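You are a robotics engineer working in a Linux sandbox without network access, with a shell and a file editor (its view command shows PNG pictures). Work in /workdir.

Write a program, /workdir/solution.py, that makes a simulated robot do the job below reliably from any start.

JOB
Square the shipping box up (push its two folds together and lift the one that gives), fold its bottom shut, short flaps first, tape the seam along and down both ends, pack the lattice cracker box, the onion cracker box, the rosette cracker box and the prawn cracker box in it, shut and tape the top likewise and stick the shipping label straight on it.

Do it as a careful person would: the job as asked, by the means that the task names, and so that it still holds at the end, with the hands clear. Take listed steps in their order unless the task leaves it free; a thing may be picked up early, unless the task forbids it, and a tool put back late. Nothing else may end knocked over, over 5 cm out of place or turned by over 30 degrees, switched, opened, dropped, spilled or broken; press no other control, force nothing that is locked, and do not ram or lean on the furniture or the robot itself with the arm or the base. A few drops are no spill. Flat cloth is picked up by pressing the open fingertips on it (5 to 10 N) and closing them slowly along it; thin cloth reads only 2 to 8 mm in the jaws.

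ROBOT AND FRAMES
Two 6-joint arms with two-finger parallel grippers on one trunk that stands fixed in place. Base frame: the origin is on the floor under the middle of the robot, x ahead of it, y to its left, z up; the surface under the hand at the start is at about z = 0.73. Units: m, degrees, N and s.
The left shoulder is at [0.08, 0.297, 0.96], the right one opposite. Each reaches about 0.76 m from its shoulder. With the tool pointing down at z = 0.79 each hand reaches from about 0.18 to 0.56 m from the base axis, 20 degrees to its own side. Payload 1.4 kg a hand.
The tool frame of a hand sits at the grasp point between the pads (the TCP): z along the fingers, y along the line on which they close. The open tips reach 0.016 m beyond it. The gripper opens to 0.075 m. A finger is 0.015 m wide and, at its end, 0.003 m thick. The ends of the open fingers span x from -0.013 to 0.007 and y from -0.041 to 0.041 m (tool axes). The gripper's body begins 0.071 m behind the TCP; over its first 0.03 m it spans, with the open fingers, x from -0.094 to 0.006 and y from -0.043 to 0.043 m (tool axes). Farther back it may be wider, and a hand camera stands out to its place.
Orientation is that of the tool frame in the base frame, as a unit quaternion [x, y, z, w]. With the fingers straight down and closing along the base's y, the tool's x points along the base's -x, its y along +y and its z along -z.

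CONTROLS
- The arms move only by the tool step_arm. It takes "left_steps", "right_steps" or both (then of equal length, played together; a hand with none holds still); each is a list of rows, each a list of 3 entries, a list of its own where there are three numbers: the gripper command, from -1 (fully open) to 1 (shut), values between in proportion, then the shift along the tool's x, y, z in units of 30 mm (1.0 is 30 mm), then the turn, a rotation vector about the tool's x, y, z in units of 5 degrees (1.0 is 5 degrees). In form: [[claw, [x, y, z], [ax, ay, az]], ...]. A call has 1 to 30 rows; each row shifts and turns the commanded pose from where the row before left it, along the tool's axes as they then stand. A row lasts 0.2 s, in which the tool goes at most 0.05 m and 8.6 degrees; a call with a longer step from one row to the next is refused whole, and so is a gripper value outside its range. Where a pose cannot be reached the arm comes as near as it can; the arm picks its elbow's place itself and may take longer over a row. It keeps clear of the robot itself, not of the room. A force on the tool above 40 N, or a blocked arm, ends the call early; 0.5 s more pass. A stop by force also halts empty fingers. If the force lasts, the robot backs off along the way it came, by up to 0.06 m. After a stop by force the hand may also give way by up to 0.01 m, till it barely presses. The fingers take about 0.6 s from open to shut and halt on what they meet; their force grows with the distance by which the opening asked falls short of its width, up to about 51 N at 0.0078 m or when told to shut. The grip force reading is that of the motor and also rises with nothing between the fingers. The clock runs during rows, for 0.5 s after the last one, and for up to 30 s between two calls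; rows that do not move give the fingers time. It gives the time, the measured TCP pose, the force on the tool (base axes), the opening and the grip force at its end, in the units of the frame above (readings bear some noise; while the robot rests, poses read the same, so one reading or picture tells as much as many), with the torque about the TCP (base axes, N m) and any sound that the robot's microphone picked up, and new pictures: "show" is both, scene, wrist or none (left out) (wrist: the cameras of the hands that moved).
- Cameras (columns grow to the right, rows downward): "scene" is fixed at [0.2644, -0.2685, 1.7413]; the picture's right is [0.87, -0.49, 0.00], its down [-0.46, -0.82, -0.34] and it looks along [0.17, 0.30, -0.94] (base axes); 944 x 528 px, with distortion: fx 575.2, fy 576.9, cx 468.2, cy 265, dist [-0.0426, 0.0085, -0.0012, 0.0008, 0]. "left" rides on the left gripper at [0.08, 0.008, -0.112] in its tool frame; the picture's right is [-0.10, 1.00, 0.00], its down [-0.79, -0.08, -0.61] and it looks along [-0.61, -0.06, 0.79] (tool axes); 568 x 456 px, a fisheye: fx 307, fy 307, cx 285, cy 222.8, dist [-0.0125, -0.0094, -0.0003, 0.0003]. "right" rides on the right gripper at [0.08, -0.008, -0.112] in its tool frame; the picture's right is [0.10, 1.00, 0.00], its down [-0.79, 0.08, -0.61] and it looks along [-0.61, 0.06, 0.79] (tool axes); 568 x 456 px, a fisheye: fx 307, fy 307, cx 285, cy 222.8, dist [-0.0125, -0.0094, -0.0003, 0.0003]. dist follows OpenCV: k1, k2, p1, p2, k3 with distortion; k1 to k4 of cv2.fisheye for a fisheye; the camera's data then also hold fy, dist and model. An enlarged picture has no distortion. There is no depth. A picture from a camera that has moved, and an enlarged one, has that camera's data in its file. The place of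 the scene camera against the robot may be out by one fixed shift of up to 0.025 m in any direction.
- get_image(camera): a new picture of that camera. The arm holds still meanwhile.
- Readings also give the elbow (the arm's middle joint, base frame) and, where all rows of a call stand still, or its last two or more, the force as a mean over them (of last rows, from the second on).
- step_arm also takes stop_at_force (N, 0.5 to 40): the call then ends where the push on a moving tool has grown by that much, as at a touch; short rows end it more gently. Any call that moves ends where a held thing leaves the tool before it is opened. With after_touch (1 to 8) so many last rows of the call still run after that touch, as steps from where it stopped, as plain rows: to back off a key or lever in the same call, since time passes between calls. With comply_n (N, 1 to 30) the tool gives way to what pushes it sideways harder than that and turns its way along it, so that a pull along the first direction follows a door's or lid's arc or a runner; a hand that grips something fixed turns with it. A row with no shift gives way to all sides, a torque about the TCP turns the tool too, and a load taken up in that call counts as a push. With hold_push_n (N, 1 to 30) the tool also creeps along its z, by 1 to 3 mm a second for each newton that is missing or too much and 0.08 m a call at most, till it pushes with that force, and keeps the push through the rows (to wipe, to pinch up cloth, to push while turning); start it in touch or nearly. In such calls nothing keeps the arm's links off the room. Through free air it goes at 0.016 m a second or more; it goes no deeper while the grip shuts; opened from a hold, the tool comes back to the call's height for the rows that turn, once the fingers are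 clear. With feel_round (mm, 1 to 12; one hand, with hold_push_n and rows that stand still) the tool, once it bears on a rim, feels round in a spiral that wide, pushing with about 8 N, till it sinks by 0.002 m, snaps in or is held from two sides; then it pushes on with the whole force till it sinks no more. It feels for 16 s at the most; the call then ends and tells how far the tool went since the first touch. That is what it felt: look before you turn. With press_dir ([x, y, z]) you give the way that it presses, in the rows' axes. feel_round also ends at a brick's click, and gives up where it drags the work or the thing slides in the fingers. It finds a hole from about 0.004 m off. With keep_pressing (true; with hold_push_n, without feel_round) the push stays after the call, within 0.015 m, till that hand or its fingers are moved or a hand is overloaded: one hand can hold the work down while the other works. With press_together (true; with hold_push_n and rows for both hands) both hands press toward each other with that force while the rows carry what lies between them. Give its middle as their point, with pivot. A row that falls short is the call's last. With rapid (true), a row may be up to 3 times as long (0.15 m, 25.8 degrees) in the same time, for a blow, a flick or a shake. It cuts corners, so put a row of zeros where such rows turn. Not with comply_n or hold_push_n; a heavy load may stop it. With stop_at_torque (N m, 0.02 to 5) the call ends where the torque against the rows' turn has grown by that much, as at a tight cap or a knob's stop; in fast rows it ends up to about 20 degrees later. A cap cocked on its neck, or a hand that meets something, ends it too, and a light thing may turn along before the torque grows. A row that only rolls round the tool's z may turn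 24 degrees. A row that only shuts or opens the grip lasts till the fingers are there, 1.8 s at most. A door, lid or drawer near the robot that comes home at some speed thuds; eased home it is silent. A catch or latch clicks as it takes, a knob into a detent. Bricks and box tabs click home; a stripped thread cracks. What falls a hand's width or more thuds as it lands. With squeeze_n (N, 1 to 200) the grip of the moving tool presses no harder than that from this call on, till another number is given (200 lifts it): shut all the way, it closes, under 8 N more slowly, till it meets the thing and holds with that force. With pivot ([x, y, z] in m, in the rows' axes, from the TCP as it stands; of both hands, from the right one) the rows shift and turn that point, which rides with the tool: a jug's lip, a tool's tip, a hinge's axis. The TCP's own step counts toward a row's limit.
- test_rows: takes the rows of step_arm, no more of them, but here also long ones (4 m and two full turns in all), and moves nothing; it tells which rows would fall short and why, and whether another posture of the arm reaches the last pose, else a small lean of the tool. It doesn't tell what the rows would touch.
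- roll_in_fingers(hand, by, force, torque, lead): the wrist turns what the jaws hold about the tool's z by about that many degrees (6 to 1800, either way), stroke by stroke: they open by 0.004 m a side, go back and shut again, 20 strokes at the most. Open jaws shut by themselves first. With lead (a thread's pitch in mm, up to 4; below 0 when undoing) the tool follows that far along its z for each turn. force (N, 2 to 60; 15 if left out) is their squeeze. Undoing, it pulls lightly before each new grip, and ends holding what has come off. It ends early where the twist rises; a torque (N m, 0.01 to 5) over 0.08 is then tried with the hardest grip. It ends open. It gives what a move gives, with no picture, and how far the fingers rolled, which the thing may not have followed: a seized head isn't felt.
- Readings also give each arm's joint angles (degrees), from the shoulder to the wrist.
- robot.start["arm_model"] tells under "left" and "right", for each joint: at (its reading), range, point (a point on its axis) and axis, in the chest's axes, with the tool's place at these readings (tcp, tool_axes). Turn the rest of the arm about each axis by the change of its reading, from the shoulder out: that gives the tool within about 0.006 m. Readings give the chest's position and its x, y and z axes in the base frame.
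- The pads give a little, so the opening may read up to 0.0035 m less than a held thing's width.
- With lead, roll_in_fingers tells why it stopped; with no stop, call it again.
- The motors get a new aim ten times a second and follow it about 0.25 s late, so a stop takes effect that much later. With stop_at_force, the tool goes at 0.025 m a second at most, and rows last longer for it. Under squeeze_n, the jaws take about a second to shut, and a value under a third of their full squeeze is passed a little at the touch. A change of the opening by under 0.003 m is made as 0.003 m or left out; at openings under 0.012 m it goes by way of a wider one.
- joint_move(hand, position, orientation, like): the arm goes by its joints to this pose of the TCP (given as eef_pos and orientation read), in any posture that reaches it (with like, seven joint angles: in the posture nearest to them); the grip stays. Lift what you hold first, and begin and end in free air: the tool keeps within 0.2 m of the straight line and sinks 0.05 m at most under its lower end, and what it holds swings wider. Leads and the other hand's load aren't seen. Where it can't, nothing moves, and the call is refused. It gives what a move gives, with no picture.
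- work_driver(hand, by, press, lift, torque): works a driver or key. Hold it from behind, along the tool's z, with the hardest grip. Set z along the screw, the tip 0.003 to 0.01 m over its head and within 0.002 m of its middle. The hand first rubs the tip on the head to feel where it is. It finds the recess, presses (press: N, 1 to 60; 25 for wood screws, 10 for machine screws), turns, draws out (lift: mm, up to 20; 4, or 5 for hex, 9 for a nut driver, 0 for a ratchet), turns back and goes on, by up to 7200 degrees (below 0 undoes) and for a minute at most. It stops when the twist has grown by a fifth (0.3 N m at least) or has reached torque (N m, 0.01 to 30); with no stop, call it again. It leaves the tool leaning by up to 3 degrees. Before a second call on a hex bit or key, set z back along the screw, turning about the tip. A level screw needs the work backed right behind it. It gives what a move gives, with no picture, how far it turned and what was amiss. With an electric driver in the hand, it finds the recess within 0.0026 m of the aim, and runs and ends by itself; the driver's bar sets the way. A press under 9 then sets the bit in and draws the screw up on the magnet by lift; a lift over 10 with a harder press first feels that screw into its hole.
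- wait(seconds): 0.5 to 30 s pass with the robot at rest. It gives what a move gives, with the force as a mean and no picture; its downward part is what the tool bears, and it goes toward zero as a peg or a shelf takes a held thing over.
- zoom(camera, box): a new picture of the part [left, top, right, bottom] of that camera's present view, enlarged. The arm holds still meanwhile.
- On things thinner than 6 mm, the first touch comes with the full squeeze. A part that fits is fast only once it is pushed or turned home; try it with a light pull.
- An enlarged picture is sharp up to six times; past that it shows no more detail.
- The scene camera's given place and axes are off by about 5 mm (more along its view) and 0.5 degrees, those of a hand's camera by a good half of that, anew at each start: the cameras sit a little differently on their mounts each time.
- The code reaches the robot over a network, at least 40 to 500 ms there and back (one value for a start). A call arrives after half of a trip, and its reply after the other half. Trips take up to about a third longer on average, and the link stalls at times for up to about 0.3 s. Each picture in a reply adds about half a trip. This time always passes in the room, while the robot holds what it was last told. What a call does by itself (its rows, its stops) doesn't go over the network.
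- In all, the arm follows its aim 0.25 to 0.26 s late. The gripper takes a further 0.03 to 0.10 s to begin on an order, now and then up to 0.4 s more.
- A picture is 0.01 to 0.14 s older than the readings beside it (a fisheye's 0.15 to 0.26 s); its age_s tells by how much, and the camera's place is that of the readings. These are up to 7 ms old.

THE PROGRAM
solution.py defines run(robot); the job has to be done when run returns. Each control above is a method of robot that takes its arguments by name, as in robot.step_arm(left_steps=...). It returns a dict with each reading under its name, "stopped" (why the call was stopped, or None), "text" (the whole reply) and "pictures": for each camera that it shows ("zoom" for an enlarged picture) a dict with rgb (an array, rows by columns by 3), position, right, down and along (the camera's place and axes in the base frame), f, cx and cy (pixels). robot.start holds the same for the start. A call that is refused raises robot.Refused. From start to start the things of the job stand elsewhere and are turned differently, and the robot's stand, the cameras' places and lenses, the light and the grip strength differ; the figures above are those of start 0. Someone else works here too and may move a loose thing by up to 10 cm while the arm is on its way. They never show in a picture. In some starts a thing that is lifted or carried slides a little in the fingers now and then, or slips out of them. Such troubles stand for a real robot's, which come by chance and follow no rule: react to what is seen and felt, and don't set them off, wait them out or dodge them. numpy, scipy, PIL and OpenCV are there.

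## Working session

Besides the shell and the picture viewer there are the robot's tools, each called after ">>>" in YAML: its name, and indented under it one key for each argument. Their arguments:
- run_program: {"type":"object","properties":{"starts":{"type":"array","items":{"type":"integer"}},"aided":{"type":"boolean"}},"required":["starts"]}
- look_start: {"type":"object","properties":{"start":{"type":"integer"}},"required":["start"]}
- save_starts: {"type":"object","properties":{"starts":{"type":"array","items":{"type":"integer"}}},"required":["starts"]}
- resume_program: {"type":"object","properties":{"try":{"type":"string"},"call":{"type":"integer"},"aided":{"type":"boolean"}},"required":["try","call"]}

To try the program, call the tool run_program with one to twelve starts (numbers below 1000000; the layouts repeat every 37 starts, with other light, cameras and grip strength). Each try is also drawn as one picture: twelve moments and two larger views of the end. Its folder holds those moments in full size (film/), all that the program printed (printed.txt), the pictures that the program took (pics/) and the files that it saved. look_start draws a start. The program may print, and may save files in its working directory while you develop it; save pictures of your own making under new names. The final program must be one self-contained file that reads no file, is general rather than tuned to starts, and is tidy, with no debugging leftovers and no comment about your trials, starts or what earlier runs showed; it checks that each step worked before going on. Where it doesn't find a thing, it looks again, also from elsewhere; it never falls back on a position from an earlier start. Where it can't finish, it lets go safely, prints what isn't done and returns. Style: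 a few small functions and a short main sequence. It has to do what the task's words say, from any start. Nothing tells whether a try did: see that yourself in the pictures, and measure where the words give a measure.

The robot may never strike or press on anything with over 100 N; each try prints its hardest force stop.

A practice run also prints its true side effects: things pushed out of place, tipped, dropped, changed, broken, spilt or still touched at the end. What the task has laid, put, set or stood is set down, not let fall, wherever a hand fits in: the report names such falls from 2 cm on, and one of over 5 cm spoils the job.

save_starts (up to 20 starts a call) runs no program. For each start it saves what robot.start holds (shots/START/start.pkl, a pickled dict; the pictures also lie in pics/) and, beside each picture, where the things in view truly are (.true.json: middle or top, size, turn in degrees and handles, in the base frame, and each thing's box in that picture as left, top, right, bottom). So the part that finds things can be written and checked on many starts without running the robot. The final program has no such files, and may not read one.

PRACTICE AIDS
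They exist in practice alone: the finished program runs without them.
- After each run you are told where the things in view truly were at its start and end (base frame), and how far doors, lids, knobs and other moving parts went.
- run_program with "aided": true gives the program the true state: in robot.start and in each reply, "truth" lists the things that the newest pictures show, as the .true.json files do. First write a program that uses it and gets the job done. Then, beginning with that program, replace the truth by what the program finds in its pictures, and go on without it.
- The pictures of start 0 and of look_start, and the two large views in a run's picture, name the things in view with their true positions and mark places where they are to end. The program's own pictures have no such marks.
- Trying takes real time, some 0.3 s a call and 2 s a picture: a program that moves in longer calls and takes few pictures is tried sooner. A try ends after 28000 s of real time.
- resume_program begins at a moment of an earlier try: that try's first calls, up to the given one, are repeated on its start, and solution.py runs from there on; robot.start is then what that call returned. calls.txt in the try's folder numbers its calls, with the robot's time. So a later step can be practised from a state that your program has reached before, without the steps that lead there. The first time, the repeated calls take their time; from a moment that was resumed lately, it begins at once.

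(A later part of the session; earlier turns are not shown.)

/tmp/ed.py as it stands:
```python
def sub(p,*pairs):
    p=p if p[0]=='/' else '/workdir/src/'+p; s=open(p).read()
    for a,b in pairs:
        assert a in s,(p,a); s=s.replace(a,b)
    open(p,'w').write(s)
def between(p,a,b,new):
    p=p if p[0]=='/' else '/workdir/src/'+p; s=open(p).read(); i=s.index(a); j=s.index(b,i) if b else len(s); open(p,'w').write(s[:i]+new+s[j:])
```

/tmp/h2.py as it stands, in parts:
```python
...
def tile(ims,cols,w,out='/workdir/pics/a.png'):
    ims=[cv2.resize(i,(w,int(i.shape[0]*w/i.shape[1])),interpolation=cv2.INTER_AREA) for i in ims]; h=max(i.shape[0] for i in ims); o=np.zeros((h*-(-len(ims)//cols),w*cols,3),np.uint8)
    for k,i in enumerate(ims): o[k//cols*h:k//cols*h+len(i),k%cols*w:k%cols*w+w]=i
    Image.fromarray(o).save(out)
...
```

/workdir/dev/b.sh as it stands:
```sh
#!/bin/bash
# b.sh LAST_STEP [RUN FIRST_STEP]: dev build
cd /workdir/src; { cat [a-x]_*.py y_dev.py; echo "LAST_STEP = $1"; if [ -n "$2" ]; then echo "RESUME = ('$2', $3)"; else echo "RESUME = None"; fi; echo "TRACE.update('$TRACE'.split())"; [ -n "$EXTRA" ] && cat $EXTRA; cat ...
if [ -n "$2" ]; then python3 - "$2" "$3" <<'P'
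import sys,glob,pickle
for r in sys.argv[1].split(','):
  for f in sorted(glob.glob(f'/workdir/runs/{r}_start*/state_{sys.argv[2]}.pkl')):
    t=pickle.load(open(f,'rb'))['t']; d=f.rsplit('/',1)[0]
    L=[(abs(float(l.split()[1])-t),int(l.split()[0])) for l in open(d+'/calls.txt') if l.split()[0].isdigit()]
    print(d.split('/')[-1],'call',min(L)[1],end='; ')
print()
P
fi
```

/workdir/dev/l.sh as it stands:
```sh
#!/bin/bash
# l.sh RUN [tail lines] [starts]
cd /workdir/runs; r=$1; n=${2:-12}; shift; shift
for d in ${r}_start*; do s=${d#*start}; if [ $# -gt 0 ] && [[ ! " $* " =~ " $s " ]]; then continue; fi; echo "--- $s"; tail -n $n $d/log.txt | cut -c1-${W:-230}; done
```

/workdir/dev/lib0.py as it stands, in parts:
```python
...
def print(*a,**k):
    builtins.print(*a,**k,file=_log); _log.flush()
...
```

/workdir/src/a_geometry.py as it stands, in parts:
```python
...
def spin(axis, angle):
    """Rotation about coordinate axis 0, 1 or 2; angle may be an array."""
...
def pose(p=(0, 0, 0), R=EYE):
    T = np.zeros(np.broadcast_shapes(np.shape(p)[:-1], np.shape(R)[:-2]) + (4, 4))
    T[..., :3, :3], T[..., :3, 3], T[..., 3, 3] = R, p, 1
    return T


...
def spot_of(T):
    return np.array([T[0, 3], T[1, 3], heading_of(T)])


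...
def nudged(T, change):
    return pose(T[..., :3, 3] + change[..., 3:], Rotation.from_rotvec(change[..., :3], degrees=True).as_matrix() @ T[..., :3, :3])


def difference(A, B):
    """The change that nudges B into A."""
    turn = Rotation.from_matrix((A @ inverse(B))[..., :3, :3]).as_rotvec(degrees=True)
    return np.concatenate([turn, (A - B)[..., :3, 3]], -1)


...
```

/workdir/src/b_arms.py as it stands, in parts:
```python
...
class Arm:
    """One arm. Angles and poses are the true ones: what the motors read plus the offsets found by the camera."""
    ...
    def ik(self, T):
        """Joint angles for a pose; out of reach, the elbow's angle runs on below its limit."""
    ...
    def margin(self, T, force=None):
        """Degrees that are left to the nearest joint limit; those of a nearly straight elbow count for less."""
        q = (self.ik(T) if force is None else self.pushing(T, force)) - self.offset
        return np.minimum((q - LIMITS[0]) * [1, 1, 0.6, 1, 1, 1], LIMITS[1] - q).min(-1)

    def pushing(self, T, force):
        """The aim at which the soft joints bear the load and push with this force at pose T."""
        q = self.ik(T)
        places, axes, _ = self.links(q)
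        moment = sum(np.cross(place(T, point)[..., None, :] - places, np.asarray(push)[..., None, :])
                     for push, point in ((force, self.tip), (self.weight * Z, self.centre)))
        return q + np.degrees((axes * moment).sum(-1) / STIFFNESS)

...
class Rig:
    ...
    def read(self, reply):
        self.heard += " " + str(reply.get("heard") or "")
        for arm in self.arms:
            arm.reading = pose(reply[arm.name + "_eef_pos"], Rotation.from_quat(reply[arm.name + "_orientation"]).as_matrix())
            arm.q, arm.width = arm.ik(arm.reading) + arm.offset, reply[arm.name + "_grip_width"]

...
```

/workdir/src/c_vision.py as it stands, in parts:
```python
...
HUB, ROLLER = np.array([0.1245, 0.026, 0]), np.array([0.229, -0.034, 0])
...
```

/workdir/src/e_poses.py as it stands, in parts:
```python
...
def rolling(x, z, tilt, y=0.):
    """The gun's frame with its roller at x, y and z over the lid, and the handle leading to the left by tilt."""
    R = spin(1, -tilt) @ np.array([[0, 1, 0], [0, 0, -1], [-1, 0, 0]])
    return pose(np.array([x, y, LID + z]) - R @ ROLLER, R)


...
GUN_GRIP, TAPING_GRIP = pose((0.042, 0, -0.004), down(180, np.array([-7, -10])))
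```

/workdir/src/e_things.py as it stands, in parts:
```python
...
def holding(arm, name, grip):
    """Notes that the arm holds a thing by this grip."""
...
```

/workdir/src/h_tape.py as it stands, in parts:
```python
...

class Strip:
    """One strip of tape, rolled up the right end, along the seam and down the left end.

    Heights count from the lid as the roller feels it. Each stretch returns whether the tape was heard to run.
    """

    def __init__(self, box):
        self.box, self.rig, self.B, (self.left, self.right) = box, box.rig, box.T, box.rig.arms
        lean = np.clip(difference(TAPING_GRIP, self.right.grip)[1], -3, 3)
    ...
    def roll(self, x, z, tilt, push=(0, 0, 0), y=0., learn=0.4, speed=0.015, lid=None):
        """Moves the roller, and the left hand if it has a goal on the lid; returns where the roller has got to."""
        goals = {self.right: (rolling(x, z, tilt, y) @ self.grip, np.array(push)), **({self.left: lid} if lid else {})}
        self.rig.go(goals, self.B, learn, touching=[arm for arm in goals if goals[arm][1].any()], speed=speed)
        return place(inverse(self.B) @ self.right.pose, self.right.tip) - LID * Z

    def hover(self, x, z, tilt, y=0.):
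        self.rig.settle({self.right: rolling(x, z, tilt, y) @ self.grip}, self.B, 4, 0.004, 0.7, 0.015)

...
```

```bash
cd /tmp; cat > u1.py <<'E'
exec(open('/tmp/h2.py').read())
d=pickle.load(open('/workdir/runs/105_start81/state_5.pkl','rb'))
r=Arm('right',-1); r.offset=d['right']['offset']; B=d['box']['T']; print(spot_of(B), r.offset)
grip=nudged(TAPING_GRIP,np.array([0,6,0,-.004,0,-.003]))
holding(r,'gun',grip)
lean=np.clip(difference(TAPING_GRIP, r.grip)[1], -3, 3); print(lean)
g=pose(ROLLER, spin(1, lean)) @ pose(-ROLLER) @ r.grip
for nm,gg in(('ideal',TAPING_GRIP),('g',g),('raw',grip)):
  print(nm)
  for x,z,t,y in((0.085,0.025,-15,-0.055),(0.1,0.03,-15,-.04),(0.15,0.02,-15,0),(0.14,-0.043,-15,0),(0.122,-0.008,-15,0),(0,0.012,0,0),(-0.09,0.012,50,0)):
    T=B@rolling(x,z,t,y)@gg; print(x,z,r.ik(T)-r.offset,r.pushing(T,0*Z)-r.offset, r.margin(T,0*Z))
E
python3 u1.py
```

```text
[  0.505  -0.11  -29.216] [ 0.489 -1.049  0.821 -1.522 -0.907 -3.662]
-3.0
ideal
0.085 0.025 [-9.6   45.687 41.904 33.674 20.814 -9.142] [-9.6   43.875 40.757 31.429 18.754 -8.279] 7.174119424125189
0.1 0.03 [-8.637 60.556 11.89  46.512 21.657 -7.802] [-8.637 58.667 10.816 44.073 19.749 -7.005] -10.790628832125877
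0.15 0.02 [ -6.765  64.746 -26.251  40.161  23.322  -5.478] [ -6.765  62.62  -27.53   32.93   24.264  -8.711] -33.797737563865944
0.14 -0.043 [-6.383 70.448  1.661 34.057 23.667 -5.043] [-6.383 68.352  0.45  30.5   22.633 -4.874] -17.01011334164127
0.122 -0.008 [-5.662 66.332  3.588 37.45  24.318 -4.257] [-5.662 64.288  2.403 33.954 23.202 -4.007] -15.838236080619545
0 0.012 [  5.302  14.126  91.719   2.991  37.138 -10.263] [  5.302  12.464  90.272  -1.366  36.16  -10.263] 34.16022694781911
-0.09 0.012 [ 53.137 -21.611 142.821 -23.05   91.439 -46.709] [ 53.137 -22.926 141.142 -29.58   91.73  -49.262] 33.857849070577515
g
0.085 0.025 [-8.566 42.977 50.409 18.079 21.332  0.208] [-8.566 41.132 49.196 15.48  19.866  1.07 ] 12.237623177543194
0.1 0.03 [-7.644 51.652 34.015 24.998 22.202  1.064] [-7.644 49.729 32.822 22.319 20.796  1.927] 2.41330120306683
0.15 0.02 [ -5.882  66.058 -19.64   30.312  23.875   2.527] [ -5.882  63.897 -20.943  23.759  24.993   0.005] -29.845778145017565
0.14 -0.043 [-5.488 71.915  6.657 24.178 24.252  2.828] [-5.488 69.784  5.419 20.799 23.43   3.313] -14.028721412412057
0.122 -0.008 [-4.745 67.744  9.003 27.853 24.962  3.369] [-4.745 65.664  7.792 24.587 24.006  3.981] -12.604992357786626
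0 0.012 [ 6.385 15.092 93.143 -4.71  37.579 -5.829] [ 6.385 13.388 91.668 -9.302 36.875 -5.829] 34.87461898339715
-0.09 0.012 [ 52.533 -18.545 142.32  -27.526  88.526 -46.736] [ 52.533 -19.922 140.626 -34.275  88.712 -49.288] 34.37398765851049
raw
0.085 0.025 [-9.864 39.315 60.535  3.734 20.09   7.504] [-9.864 37.491 59.297  1.031 19.162  8.366] 17.1615040283897
0.1 0.03 [-8.883 45.685 48.736  8.613 21.051  8.088] [-8.883 43.782 47.498  5.829 20.167  8.95 ] 11.218658955427799
0.15 0.02 [-6.972 67.233 -7.016 21.93  22.928  9.085] [-6.972 65.092 -8.292 16.938 23.677  8.054] -22.255241169797472
0.14 -0.043 [-6.589 64.787 30.405  6.745 23.305  9.266] [-6.589 62.675 29.141  3.773 22.512 10.128] 0.20439024576453732
0.122 -0.008 [-5.869 58.087 35.308  8.242 24.014  9.59 ] [-5.869 56.027 34.042  5.212 23.246 10.452] 3.1450801211000887
0 0.012 [  4.869  13.542  98.238 -13.004  35.683  -2.117] [  4.869  11.863  96.763 -17.644  35.233  -2.117] 33.23268809371056
-0.09 0.012 [ 50.616 -21.099 145.672 -30.235  84.301 -46.704] [ 50.616 -22.463 143.952 -37.229  84.391 -49.257] 31.047532109846316
```

```bash
cd /workdir; grep -n "spot" runs/105_start81/log.txt | cut -c1-200; diff /tmp/src_ctx15/g_fold.py src/g_fold.py; diff /tmp/src_ctx15/e_poses.py src/e_poses.py; cat /tmp/src_ctx15/h_tape.py
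```

```text
6:== 1 unfold #71 t=148 spot (0.452,-0.148,-110) 12
12:== 2 stand_up #104 t=206 spot (0.416,-0.064,-70) 16
16: #129 take (0.412,-0.069,-69) mv1 41[-1,0,-0,-1] 79 T40[0,-0,0,0] e2,4,-0/1 l-2,-2,0 r0,1,1  spot (0.452,-0.064,-92) 15
27:== 4 fold_long_flaps #227 t=398 spot (0.464,-0.124,-40) 14
35:== 6 turn_over #354 t=604 spot (0.440,-0.136,-15) 11
41: #399 roll_over (0.470,-0.136,-13) mv79 91[-0,-0,-0,0] 37/50/13/50/52/85 T88[1,-1,1,-1] e2,9,1/0 l0,-0,0 r0,-0,-0  spot (0.440,-0.016,-80) 20
57: #536 take (0.439,-0.015,-81) mv2 88[-0,-3,-2,-3] 77 T88[1,-2,-2,-1] e-0,7,4/0 l1,-1,1 r1,0,-1  spot (0.452,-0.112,-85) 14
63:== 9 fold_long_flaps #599 t=1048 spot (0.500,-0.160,-46) 14
32,34c32,37
<     def look(angle, *or_else):
<         box.shear, box.T, box.upper = 89, B, np.where(this, angle, box.upper)
<         box.look(0.012, 5, np.where(this, 15, 4), or_else)
---
>     def bent(angle):
>         return dict(upper=np.where(this, angle, box.upper))
> 
>     def look(angle, or_else, unlikely=()):
>         vars(box).update(bent(angle), shear=89, T=B)
>         box.look(0.012, 5, np.where(this, 15, 4), [or_else], unlikely)
40c43
<     look(28, dict(shear=107, T=B @ skew(107, -wall), upper=np.where(this, 13, box.upper)))
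---
>     look(28, dict(bent(13), shear=107, T=B @ skew(107, -wall)))
54,55c57,59
<     look(88, *[dict(upper=np.where(this, angle, box.upper)) for angle in (15, 50)])
<     return box.upper[this] > 78
---
>     look(90, bent(150), [bent(15), bent(45)])
>     box.upper = np.minimum(box.upper, 90)
>     return box.upper[this] > 70
115a120,136
> def lift_off(box, arm, away):
>     """Takes a pressing hand off the lid: first its force, then straight up, then away."""
>     T = inverse(box.T) @ arm.pose
>     box.rig.go({arm: [T, raised(T, 0.03), shifted(T, away)]}, box.T, speed=0.015)
> 
> 
> def press_seam(box, stages):
>     """Brings the left hand's two fingers down on the long flaps; a stage is the far flap's angle and the jaws' width."""
>     rig, left, B = box.rig, box.rig.left, box.T
>     box.scene.transit(left, B @ raised(on_far_flap(*stages[0]), 0.045), stages[0][1])
>     for angle, width in (*stages, (80, 0.044)):
>         left.jaws = width
>         rig.settle({left: on_far_flap(angle, width)}, B, slack=0.027)
>     rig.settle({left: (on_far_flap(88, 0.044), -10 * Z)}, B, learn=0.5, touching=[left])
>     box.upper = np.full(4, 90.)
> 
> 
134,142c155,156
<     B = box.T
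<     scene.transit(left, B @ raised(on_far_flap(15, 0.06), 0.045), 0.06)
<     for angle, width in ((15, 0.06), (32, 0.06), (48, 0.05), (64, 0.044), (80, 0.044)):
<         left.jaws = width
<         rig.settle({left: on_far_flap(angle, width)}, B, slack=0.027)
<     rig.settle({left: (on_far_flap(88, 0.044), -10 * Z)}, B, learn=0.5, touching=[left])
<     T = inverse(B) @ right.pose
<     rig.go({right: [T, raised(T, 0.03), shifted(T, (0, -0.06, 0.07))]}, B, speed=0.02)
<     box.upper[:] = 90
---
>     press_seam(box, ((15, 0.06), (32, 0.06), (48, 0.05), (64, 0.044)))
>     lift_off(box, right, (0, -0.06, 0.07))
110c110
< TAPING_GRIP = pose((0.04, 0, -0.004), down(180, -10))
---
> GUN_GRIP, TAPING_GRIP = pose((0.042, 0, -0.004), down(180, np.array([-7, -10])))


# ---------------------------------------------------------------- taping

def tape(box):
    """Rolls one strip up the right end, along the seam and down the left end; returns whether it was heard to stay whole."""
    scene, rig, (left, right), B = box.scene, box.rig, box.rig.arms, box.T
    held = pose((inverse(B) @ left.pose)[:3, 3], on_far_flap(88, 0.044)[:3, :3])

    def roll(x, z, tilt, push=(0, 0, 0), y=0., learn=0.4, speed=0.015, **holding):
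        goals = {right: (rolling(x, z, tilt, y) @ TAPING_GRIP, np.array(push)), **{left: goal for goal in holding.values()}}
        rig.go(goals, B, learn, touching=[arm for arm in goals if goals[arm][1].any()], speed=speed)
        return place(inverse(B) @ right.pose, right.tip) - LID * Z

    def hover(x, z, tilt, y=0.):
        rig.settle({right: rolling(x, z, tilt, y) @ TAPING_GRIP}, B, 4, 0.004, 0.7, 0.015)

    scene.transit(right, B @ rolling(0.1, 0.05, -15, -0.05) @ TAPING_GRIP, speed=0.025)
    hover(0.085, 0.025, -15, -0.055)
    B = raised(B, roll(0.085, 0.008, -15, -4 * Z, -0.055, speed=0.006)[2] - 0.012)
    roll(0.1, 0.03, -15, y=-0.04)
    roll(0.15, 0.02, -15)
    hover(0.14, -0.043, -15)
    rig.heard = ""
    for z in (-0.043, -0.025, -0.008):
        x = roll(0.122, z, -15, -4.5 * X)[0]
    sounds, rig.heard = [rig.heard], ""
    roll(x + 0.016, -0.01, -15)
    roll(x + 0.016, 0.024, -15)
    hover(x - 0.018, 0.02, -15)
    for x, tilt in ((x - 0.018, -15), (0.07, -10), (0.04, -5), (0.015, 0)):
        roll(x, 0.012, tilt, -7 * Z)
    rig.go({left: [held, raised(held, 0.03), shifted(held, (-0.06, 0.1, 0.06))]}, box.T, speed=0.015)
    scene.transit(left, box.T @ backed(on_lid(0.04), 0.03), 0)
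    for x, tilt in ((-0.015, 15), (-0.045, 32), (-0.075, 48)):
        roll(x, 0.012, tilt, -7 * Z)
    rig.settle({left: on_lid(0.025)}, box.T)
    rig.go({left: (on_lid(0.002), -14 * Z)}, box.T, 0.5, touching=[left], speed=0.008)
    top = roll(-0.09, 0.012, 50, -5 * Z)[2]
    for x in np.arange(-0.1, -0.16, -0.01):
        x, _, z = roll(x, 0.012, 50, -4 * Z, learn=0.2)
        if z < top - 0.008:
            break
    B = raised(B, top - 0.012)
    hover(x - 0.008, -0.014, 50)
    sounds, rig.heard = sounds + [rig.heard], ""
    for z in (-0.014, -0.034, -0.052):
        x = roll(x + 0.004, z, 50, 4.5 * X, lid=(on_lid(0.002), -14 * Z - 3 * X))[0] - 0.004
    sounds.append(rig.heard)
    for tilt in (40, 32, 25):
        if "snap" not in rig.heard:
            roll(x + 0.004, -0.052, tilt, 4 * X)
    roll(x - 0.035, -0.05, 35, lid=(on_lid(0.002), -8 * Z))
    roll(x - 0.04, 0.05, 35)
    T = inverse(box.T) @ left.pose
    rig.go({left: [T, raised(T, 0.03), shifted(T, (-0.04, 0.04, 0.05))]}, box.T, speed=0.015)
    return all("rip" in heard for heard in sounds) and "snap" not in sounds[1]


def take_gun(scene):
    """Takes the gun up for taping, and returns the frame in which it lay."""
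    for _ in range(6):
        if readiness(scene, "gun")[1] < 3:
            clear_away(scene, "gun")
        elif take(scene, scene.rig.right, "gun", TAPING_GRIP):
            return scene.aside["gun"]
    raise Trouble("the tape gun could not be taken up")


def tape_seam(box):
    scene = box.scene
    G = take_gun(scene)
    whole = tape(box)
    scene.watch(box.rig.left, box.T)
    put(scene, box.rig.right, "gun", G, TAPING_GRIP)
    box.look(0.03, 1, 3)
    check(whole and box.upper.min() > 80, "the tape does not hold the seam")
```

```bash
cd /workdir; for s in 74 75 77 79 81 82 85; do echo "--- $s"; awk '/^== (4|9) /{p=1} /^== (5|10) /{p=0} p' runs/105_start$s/log.txt | cut -c1-150; done
```

```text
--- 74
== 4 fold_long_flaps #225 t=356 spot (0.452,-0.124,-40) 14
 #234 fold_long (0.457,-0.110,-39) mv15 87[92,95,-6,57] 64 T88[87,90,-1,54] e10,3,-7/1 l1,-1,-2 r-1,1,-0 
 #270 fold_long (0.476,-0.102,-35) mv19 91[92,95,90,31] 81 T92[90,90,90,30] e9,5,-0/1 l-3,-1,-0 r-1,4,1  [l gap77/15 q1,3,2,10,-2,2 f8] [l gap75/14 q1
 #286 fold_long (0.475,-0.107,-35) mv5 91[90,90,91,91] 76 T92[90,90,90,90] e10,2,-0/1 l0,-1,1 r1,2,-1 
--- 75
== 4 fold_long_flaps #238 t=380 spot (0.416,-0.124,-46) 15
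 #247 fold_long (0.420,-0.118,-45) mv7 88[89,94,-2,56] 73 T88[86,90,-1,57] e5,-19,-6/-3 l1,-0,-0 r-0,1,1  [l gap61/14 q3,-1,-2,-3,-9,1 f8] [l gap61/14
 #280 fold_long (0.440,-0.108,-41) mv23 90[88,93,89,31] 71 T92[90,90,90,31] e6,-19,-0/-2 l-1,-1,-2 r1,2,3  [l gap76/16 q0,3,2,10,-2,1 f8] [l gap74/14 
 #296 fold_long (0.438,-0.110,-42) mv3 92[90,90,91,91] 78 T92[90,90,90,90] e5,-19,-0/-3 l1,-2,-0 r1,2,2 
== 9 fold_long_flaps #631 t=973 spot (0.440,-0.208,-52) 14
 #639 fold_long (0.439,-0.206,-52) mv3 89[88,86,0,57] 81 T88[88,89,-1,57] e1,-17,4/-2 l-1,-1,2 r1,-0,0  [l gap61/14 q3,0,0,-0,-11,4 f6] [l gap60/14 q3
 #672 fold_long (0.457,-0.199,-47) mv19 88[88,87,89,32] 87 T88[90,90,90,32] e1,-20,4/-2 l-1,-2,-0 r2,4,4  [l gap79/15 q0,3,2,9,-2,1 f6] [l gap80/13 q0
 #688 fold_long (0.456,-0.198,-47) mv1 89[90,90,90,90] 72 T88[90,90,90,90] e1,-19,4/-3 l1,-1,1 r1,2,3 
--- 77
== 4 fold_long_flaps #232 t=428 spot (0.452,-0.124,-40) 18
 #241 fold_long (0.454,-0.109,-38) mv15 88[97,87,-5,59] 75 T88[87,89,-1,59] e-5,-10,-5/-1 l2,-1,-0 r-1,1,1 
 #274 fold_long (0.466,-0.107,-35) mv11 92[96,87,90,31] 87 T92[90,90,90,32] e-5,-10,-0/-1 l-0,-2,-1 r-1,3,2  [l gap82/16 q1,2,3,10,-2,1 f7] [l gap80/1
 #289 fold_long (0.464,-0.109,-35) mv2 91[90,90,90,91] 82 T92[90,90,90,90] e-5,-10,-0/-1 l1,-1,2 r-1,2,-1 
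== 9 fold_long_flaps #590 t=1033 spot (0.440,-0.208,-52) 14
 #598 fold_long (0.446,-0.194,-50) mv15 88[89,86,-3,59] 84 T88[89,89,-1,59] e-8,-8,4/-1 l1,-0,2 r1,-0,0 
 #631 fold_long (0.459,-0.195,-48) mv13 88[89,86,90,33] 89 T88[90,90,90,34] e-7,-10,4/-1 l-2,-2,-1 r1,3,4  [l gap81/15 q1,2,4,9,-1,1 f7] [l gap82/14 q
 #648 fold_long (0.458,-0.194,-48) mv1 89[90,90,90,90] 80 T88[90,90,90,90] e-8,-9,4/-1 l1,-2,3 r-0,2,1 
--- 79
== 4 fold_long_flaps #233 t=362 spot (0.488,-0.124,-46) 15
 #242 fold_long (0.495,-0.125,-45) mv7 88[93,90,-2,59] 68 T88[93,90,0,58] e-1,15,-6/3 l1,-0,-3 r0,-0,-0  STOP 253 pped in row 1 (left hand): the arm w
 #275 fold_long (0.498,-0.122,-42) mv5 91[92,90,90,31] 89 T92[90,90,90,31] e-2,16,-0/3 l-0,-1,-2 r-3,3,3  [l gap82/16 q0,3,2,10,-1,1 f7] [l gap81/14 q
 #292 fold_long (0.496,-0.128,-43) mv7 91[90,90,91,91] 80 T92[90,90,90,90] e-3,12,-0/2 l3,1,2 r-1,3,-0 
--- 81
== 4 fold_long_flaps #227 t=398 spot (0.464,-0.124,-40) 14
 #236 fold_long (0.468,-0.118,-40) mv7 88[84,93,-1,60] 68 T88[92,90,1,59] e4,5,-4/1 l0,-2,-2 r0,2,1  [l gap64/14 q4,-0,0,-1,-10,-0 f10] [r gap62/15 q1
 #271 fold_long (0.504,-0.106,-30) mv39 91[84,93,89,35] 33/79 T92[90,90,90,36] e2,6,-0/1 l-2,-1,0 r0,3,1  [l gap87/17 q1,5,2,10,-2,1 f8] [l gap85/15 q
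 #286 fold_long (0.505,-0.110,-29) mv4 90[90,90,87,87] 83 T92[90,90,86,86] e4,4,-0/1 l1,-2,2 r1,1,-1 
== 9 fold_long_flaps #599 t=1048 spot (0.500,-0.160,-46) 14
 #607 fold_long (0.496,-0.159,-47) mv4 89[91,89,-4,57] 84 T88[90,89,-1,58] e3,7,4/1 l-1,-4,1 r1,0,1  [r gap61/9 q-2,5,2,-1,7,-1 f20] [r gap62/9 q-2,6,
 #641 fold_long (0.518,-0.151,-41) mv23 88[91,89,90,32] 91 T89[90,90,90,33] e2,6,4/1 l-2,-3,1 r-0,4,2  [l gap80/15 q1,4,1,10,-1,1 f6] [l gap80/14 q1,4
 #657 fold_long (0.519,-0.151,-41) mv1 89[90,90,90,90] 81 T89[90,90,90,90] e3,6,4/1 l2,-2,4 r0,1,-0 
--- 82
== 4 fold_long_flaps #236 t=419 spot (0.464,-0.124,-40) 15
 #245 fold_long (0.470,-0.114,-38) mv12 87[91,94,-2,61] 72 T88[89,92,1,61] e2,3,-4/1 l2,0,-1 r-0,0,0 
 #278 fold_long (0.480,-0.110,-35) mv11 92[90,94,90,33] 90 T92[90,92,90,34] e1,2,-0/1 l-1,-2,-1 r0,4,2  [l gap81/16 q1,3,3,10,-2,0 f7] [l gap80/14 q1,
 #293 fold_long (0.478,-0.111,-36) mv3 92[90,90,90,90] 86 T92[90,92,90,90] e-1,2,-0/0 l2,-2,2 r0,3,-1 
== 9 fold_long_flaps #679 t=1121 spot (0.488,-0.172,-46) 13
 #687 fold_long (0.485,-0.170,-46) mv3 88[92,91,-6,56] 86 T88[90,89,-1,56] e0,2,4/1 l-1,-2,2 r2,-0,0 
 #719 fold_long (0.500,-0.158,-42) mv20 88[91,91,90,32] 90 T88[90,90,90,32] e0,2,4/0 l-2,-2,-1 r0,5,4  [l gap81/14 q1,3,3,9,-2,1 f6] [l gap82/13 q1,3,
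 #735 fold_long (0.500,-0.159,-41) mv1 88[90,90,90,91] 87 T88[90,90,90,89] e-0,1,4/1 l2,-1,3 r0,2,1 
--- 85
== 4 fold_long_flaps #290 t=477 spot (0.440,-0.124,-40) 17
 #298 fold_long (0.440,-0.118,-39) mv6 88[96,84,1,58] 73 T88[89,95,1,61] e9,2,-4/1 l0,-2,0 r0,1,1 
 #324 fold_long (0.451,-0.114,-37) mv12 92[96,84,90,32] 87 T92[90,95,90,32] e10,2,1/1 l-1,-1,-2 r-2,3,2  [l gap79/16 q1,3,3,10,-2,1 f7] [l gap78/14 q1
 #340 fold_long (0.449,-0.118,-38) mv5 92[90,90,91,91] 73 T92[90,95,90,90] e9,1,0/0 l2,-2,1 r-1,4,0 
```

```bash
cd /tmp; cat > e1.py <<'E'
from ed import *
s=open('/workdir/src/h_tape.py').read()
s=s.replace(', -15',', LEAD').replace("self.roll(0.15, 0.02, LEAD)","self.hover(0.14, 0.02, LEAD)").replace("(0.07, -10), (0.04, -5)","(0.07, 0), (0.04, 0)")
s=s.replace("class Strip:","LEAD = 0\n\n\nclass Strip:")
open('/workdir/src/h_tape.py','w').write(s)
E
python3 e1.py; cd /workdir; grep -n LEAD src/h_tape.py; dev/b.sh 5 105 5
```

```text
5:LEAD = 0
35:        self.hover(0.085, 0.025, LEAD, -0.055)
36:        self.B = raised(self.B, self.roll(0.085, 0.008, LEAD, -4 * Z, -0.055, speed=0.006)[2] - 0.012)
37:        self.roll(0.1, 0.03, LEAD, y=-0.04)
38:        self.hover(0.14, 0.02, LEAD)
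39:        self.hover(0.14, -0.043, LEAD)
42:            self.x = self.roll(0.122, z, LEAD, -4.5 * X)[0]
44:        self.roll(self.x + 0.016, -0.01, LEAD)
45:        self.roll(self.x + 0.016, 0.024, LEAD)
51:        self.hover(self.x - 0.018, 0.02, LEAD)
52:        for x, tilt in ((self.x - 0.018, LEAD), (0.07, 0), (0.04, 0), (0.015, 0)):
103:    scene.transit(right, box.T @ rolling(0.1, 0.06, LEAD, -0.05) @ TAPING_GRIP, speed=0.025)
119:            scene.transit(right, box.T @ rolling(0.16, 0.1, LEAD, -0.05) @ TAPING_GRIP, speed=0.025)
105_start74 call 283; 105_start75 call 293; 105_start77 call 286; 105_start79 call 289; 105_start81 call 283; 105_start82 call 290; 105_start85 call 337; 
```

>>> resume_program:
  try: "105_start81"
  call: 283
  aided: true

```text
start 81: the program ran to its end; ended at 872 s after 225 calls; force stops 0; side effects: order gun is still touched; picture: runs/110_start81/film.png
truly, at the start (base frame, m): shipping box middle [0.463, -0.044, 0.732], turned -126.0 degrees; lattice cracker box middle [0.281, 0.165, 0.749], turned 89.0 degrees; shipping box inside top [0.427, -0.017, 0.813], turned -126.0 degrees; onion cracker box middle [0.279, 0.308, 0.749], turned 77.0 degrees; rosette cracker box middle [0.432, 0.175, 0.749], turned -72.0 degrees; prawn cracker box middle [0.408, 0.31, 0.749], turned -113.0 degrees; shipping label middle [0.552, 0.202, 0.805], turned -100.0 degrees; shipping box back bottom flap middle [0.296, -0.12, 0.741], turned to 0.0 degrees (shut 90.0, open 0.0); shipping box front bottom flap middle [0.389, 0.01, 0.732], turned to 0.0 degrees (shut 90.0, open 0.0); shipping box left bottom flap middle [0.41, 0.032, 0.738], turned to 0.0 degrees (shut 90.0, open 0.0); shipping box right bottom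 flap middle [0.282, -0.147, 0.735], turned to -0.0 degrees (shut 90.0, open 0.0); shipping box back wall middle [0.37, -0.173, 0.741], turned to 178.0 degrees (shut 90.0, open 0.0); shipping box left wall middle [0.481, -0.019, 0.738], turned to 2.0 degrees (shut 90.0, open 0.0); label feeder middle [0.577, 0.198, 0.767], turned -100.0 degrees; shipping box back top flap middle [0.444, -0.227, 0.741], turned to 0.0 degrees (shut 90.0, open 0.0); shipping box front top flap middle [0.538, -0.097, 0.732], turned to 0.0 degrees (shut 90.0, open 0.0)
truly, at the end (base frame, m): shipping box middle [0.502, -0.211, 0.861], turned -26.0 degrees; lattice cracker box middle [0.281, 0.165, 0.749], turned 89.0 degrees; shipping box inside top [0.538, -0.138, 0.906], turned -26.0 degrees; onion cracker box middle [0.279, 0.308, 0.749], turned 77.0 degrees; rosette cracker box middle [0.432, 0.175, 0.749], turned -72.0 degrees; prawn cracker box middle [0.408, 0.31, 0.749], turned -113.0 degrees; shipping label middle [0.552, 0.202, 0.805], turned -100.0 degrees; red tape gun middle [0.633, -0.189, 1.239], turned -7.0 degrees; label feeder middle [0.577, 0.198, 0.767], turned -100.0 degrees; shipping box left wall middle [0.436, -0.088, 0.861], turned to 91.5 degrees (shut 90.0, open 0.0); shipping box right bottom flap middle [0.6, -0.169, 0.908], turned to 90.2 degrees (shut 90.0, open 0.0); shipping box front bottom flap middle [0.52, -0.175, 0.912], turned to 90.3 degrees (shut 90.0, open 0.0); shipping box back bottom flap middle [0.552, -0.099, 0.912], turned to 90.3 degrees (shut 90.0, open 0.0); shipping box left bottom flap middle [0.473, -0.104, 0.908], turned to 90.0 degrees (shut 90.0, open 0.0); shipping box left top flap middle [0.435, -0.087, 0.774], turned to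 -0.5 degrees (shut 90.0, open 0.0); shipping box back wall middle [0.57, -0.062, 0.861], turned to 88.5 degrees (shut 90.0, open 0.0)
truly, parts that move: shipping box back bottom flap turns from 90 (shut) to 0 (open) degrees: 0 at the start, 0 to 90.3 on the way, 90.3 at the end; shipping box front bottom flap turns from 90 (shut) to 0 (open) degrees: 0 at the start, 0 to 90.3 on the way, 90.3 at the end; shipping box left bottom flap turns from 90 (shut) to 0 (open) degrees: 0 at the start, 0 to 90 on the way, 90 at the end; shipping box right bottom flap turns from 90 (shut) to 0 (open) degrees: -0 at the start, -0 to 90.4 on the way, 90.2 at the end; shipping box back wall turns from 90 (shut) to 0 (open) degrees: 178 at the start, 87.9 to 178 on the way, 88.5 at the end; shipping box left wall turns from 90 (shut) to 0 (open) degrees: 2 at the start, 2 to 92.1 on the way, 91.5 at the end; shipping box back top flap turns from 90 (shut) to 0 (open) degrees: 0 at the start, -1.2 to 1.4 on the way, -0.9 at the end; shipping box front top flap turns from 90 (shut) to 0 (open) degrees: 0 at the start, 0 to 0 on the way, 0 at the end
```

```bash
cd /workdir; W=900 dev/l.sh 110 40
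```

```text
--- 81

== 5 tape_seam #0 t=473
 #0 take r gun 8 gun 11,3/1; w22 True inhand 6 -4,-0,-3 91 inhand 6 -4,0,-4 88 85,14 97,40 118,-50 118,-40R 117,-17R 130,2 132,35 96,12R 79,12R 48,12R 21,11R -25,10RR -51,8R -78,7R -91,7 -102,8 -111,8 -130,-9R -119,-14R -117,-23 -117,-46 -113,-61S -153,-59 -161,45 inhand 6 -4,0,-5 93
 #58 tape_seam (0.513,-0.116,-28) mv10 91[90,90,85,85] 81/73 T92[90,90,90,90] e1,6,-0/0 l-0,-1,2 
 #68 tape_seam (0.517,-0.118,-28) mv4 91[90,90,89,89] 78 T92[90,90,90,90] e5,4,-0/1 l1,-1,2  inhand 5 -4,0,-5 89 84,15 99,40 118,-57 118,-44R 118,-20 133,5 126,21 <rip snap> inhand 5 -4,-0,-6 89
 #94 tape_seam (0.514,-0.116,-28) mv3 91[90,90,91,91] 81/71 T92[90,90,90,90] e2,7,-0/0 l-1,-3,2 
 #103 tape_seam (0.516,-0.117,-28) mv2 92[90,90,89,89] 80 T92[90,90,90,90] e4,5,-0/0 l2,-2,2  inhand 5 -3,-0,-6 90 85,15 97,42 120,-60 120,-45R 120,-14R 133,1 129,21 97,13R 81,13R 51,12R 20,12R -25,10RR -52,8R -78,6R -91,6 -102,7 -111,7 -130,-11 -120,-11R -112,-21 -112,-46 -104,-58S -147,-59 -154,46 inhand 4 -9,-0,-6 91
 #157 tape_seam (0.537,-0.128,-26) mv24 92[90,90,87,86] 78/67 T92[90,90,90,90] e1,7,-0/0 l-0,-2,2 
 #167 tape_seam (0.543,-0.131,-26) mv7 90[90,90,91,90] 71 T92[90,90,90,90] e8,4,-0/0 l1,-2,2  inhand 4 -9,-0,-6 89 84,16 98,50 114,6R 111,7 83,35 104,27 115,69 <snap> inhand 4 -9,-0,-6 90
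 #193 tape_seam (0.538,-0.129,-26) mv6 90[90,90,92,91] 71/62 T92[90,90,90,90] e2,7,-0/0 l-1,-2,1 
 #202 tape_seam (0.543,-0.132,-26) mv6 89[90,90,89,89] 67 T92[90,90,90,90] e7,4,-0/0 l1,-1,2  inhand 4 -9,0,-6 89 84,16 96,43 95,12R 81,13 80,44 101,18 107,61 <snap>
 #224 EXC Trouble('the tape does not hold the seam') tape_seam:1873
```

```bash
cd /workdir; for s in 75 77 82; do echo "--- $s"; awk '/^== (5|10) /{p=1} /^== (6|11) /{p=0} p' runs/105_start$s/log.txt | sed 's/\[[lr] gap[^]]*\]//g' | tr -s ' ' | cut -c1-400; done; ls runs/110_start81/pics | head -30; ls runs/110_start81/film
```

```text
--- 75
== 5 tape_seam #296 t=444
 #296 take r gun 8 gun -12,-13/-2; w22 True <rip> <rip> <rip> <rip> <rip> <rip> <rip> <rip> <rip> <rip> <rip> <rip> <snap>
 #349 put gun (0.326,-0.601,30) gun -12,-13/-2;
 #361 tape_seam (0.436,-0.111,-42) mv2 92[90,90,89,90] 79 T92[90,-,-,90] e5,-18,-0/-3 l1,-1,1 
== 10 tape_seam #688 t=1036
 #688 take r gun 8 gun -13,-13/-2; w22 True <rip snap rip> <snap rip> <rip> <rip> <rip> <rip> <rip> <rip> <rip> <rip> <rip> <rip> <snap rip snap> 
 #739 put gun (0.325,-0.602,30) gun -13,-12/-3;
 #752 tape_seam (0.454,-0.196,-48) mv4 89[90,90,89,89] 90 T88[90,90,90,90] e-2,-16,4/-3 l0,-1,1 
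--- 77
== 5 tape_seam #289 t=500
 #289 take r gun 8 gun -13,-8/-1; w22 True <rip> <rip> <rip> <rip> <rip> <rip> <rip> <rip> <rip> <rip> <rip> <rip> <rip> <rip> <snap>
 #342 put gun (0.423,-0.602,29) gun -13,-8/-1;
 #354 tape_seam (0.469,-0.114,-34) mv8 92[90,90,90,90] 85 T92[90,-,-,90] e-4,-10,-0/-1 l-0,-2,2 
== 10 tape_seam #648 t=1110
 #648 take r gun 8 gun -13,-8/-1; w22 True <rip snap rip> <snap rip> <rip> <rip> <rip> <rip> <rip> <rip> <rip> <rip> <rip> <rip> <rip> <rip> <rip> <rip> <rip> <snap rip snap>
 #699 put gun (0.425,-0.606,29) gun -12,-8/-1;
 #711 tape_seam (0.457,-0.193,-48) mv2 88[90,90,89,89] 92 T88[90,90,90,90] e-9,-7,4/-1 l-1,-2,1 
--- 82
== 5 tape_seam #293 t=491
 #293 take r gun 8 gun 3,4/0; w22 True <rip> <rip> <rip> <rip> <rip> <rip> <rip> <rip> <rip> <rip> <rip> <rip> <rip> <snap>
 #347 put gun (0.444,-0.628,30) gun 3,3/0;
 #360 tape_seam (0.488,-0.122,-33) mv15 92[90,90,90,90] 86 T92[90,-,-,90] e-1,0,-0/0 l-0,-2,2 
== 10 tape_seam #735 t=1194
 #735 take r gun 8 gun 3,2/0; w22 True <rip> <snap rip> <rip> <rip> <rip> <rip> <rip> <rip> <rip> <rip> <rip> <rip> <rip> <rip> <rip> <snap rip snap>
 #787 put gun (0.443,-0.634,30) gun 4,2/0;
 #800 tape_seam (0.500,-0.160,-41) mv1 88[90,90,90,90] 92 T88[90,90,90,90] e-1,1,4/0 l-0,-2,2 
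327_scene.json
327_scene.png
328_right.json
328_right.png
334_right.json
334_right.png
337_right.json
337_right.png
382_right.json
382_right.png
384_scene.json
384_scene.png
385_left.json
385_left.png
394_scene.json
394_scene.png
395_left.json
395_left.png
397_right.json
397_right.png
419_right.json
419_right.png
421_scene.json
421_scene.png
422_left.json
422_left.png
430_scene.json
430_scene.png
431_left.json
431_left.png
00_471s.png
01_508s.png
02_536s.png
03_583s.png
04_630s.png
05_655s.png
06_690s.png
07_747s.png
08_803s.png
09_825s.png
10_871s.png
11_872s.png
```

```bash
cd /tmp; cat > u2.py <<'E'
exec(open('/tmp/h2.py').read())
d='/workdir/runs/110_start81/pics/'
ims=[np.array(Image.open(d+f).convert('RGB')) for f in ('385_left.png','395_left.png')]
s=np.array(Image.open(d+'384_scene.png').convert('RGB'))
tile(ims+[s[100:400,300:680]],3,560)
E
python3 u2.py
```

```text
(no output)
```

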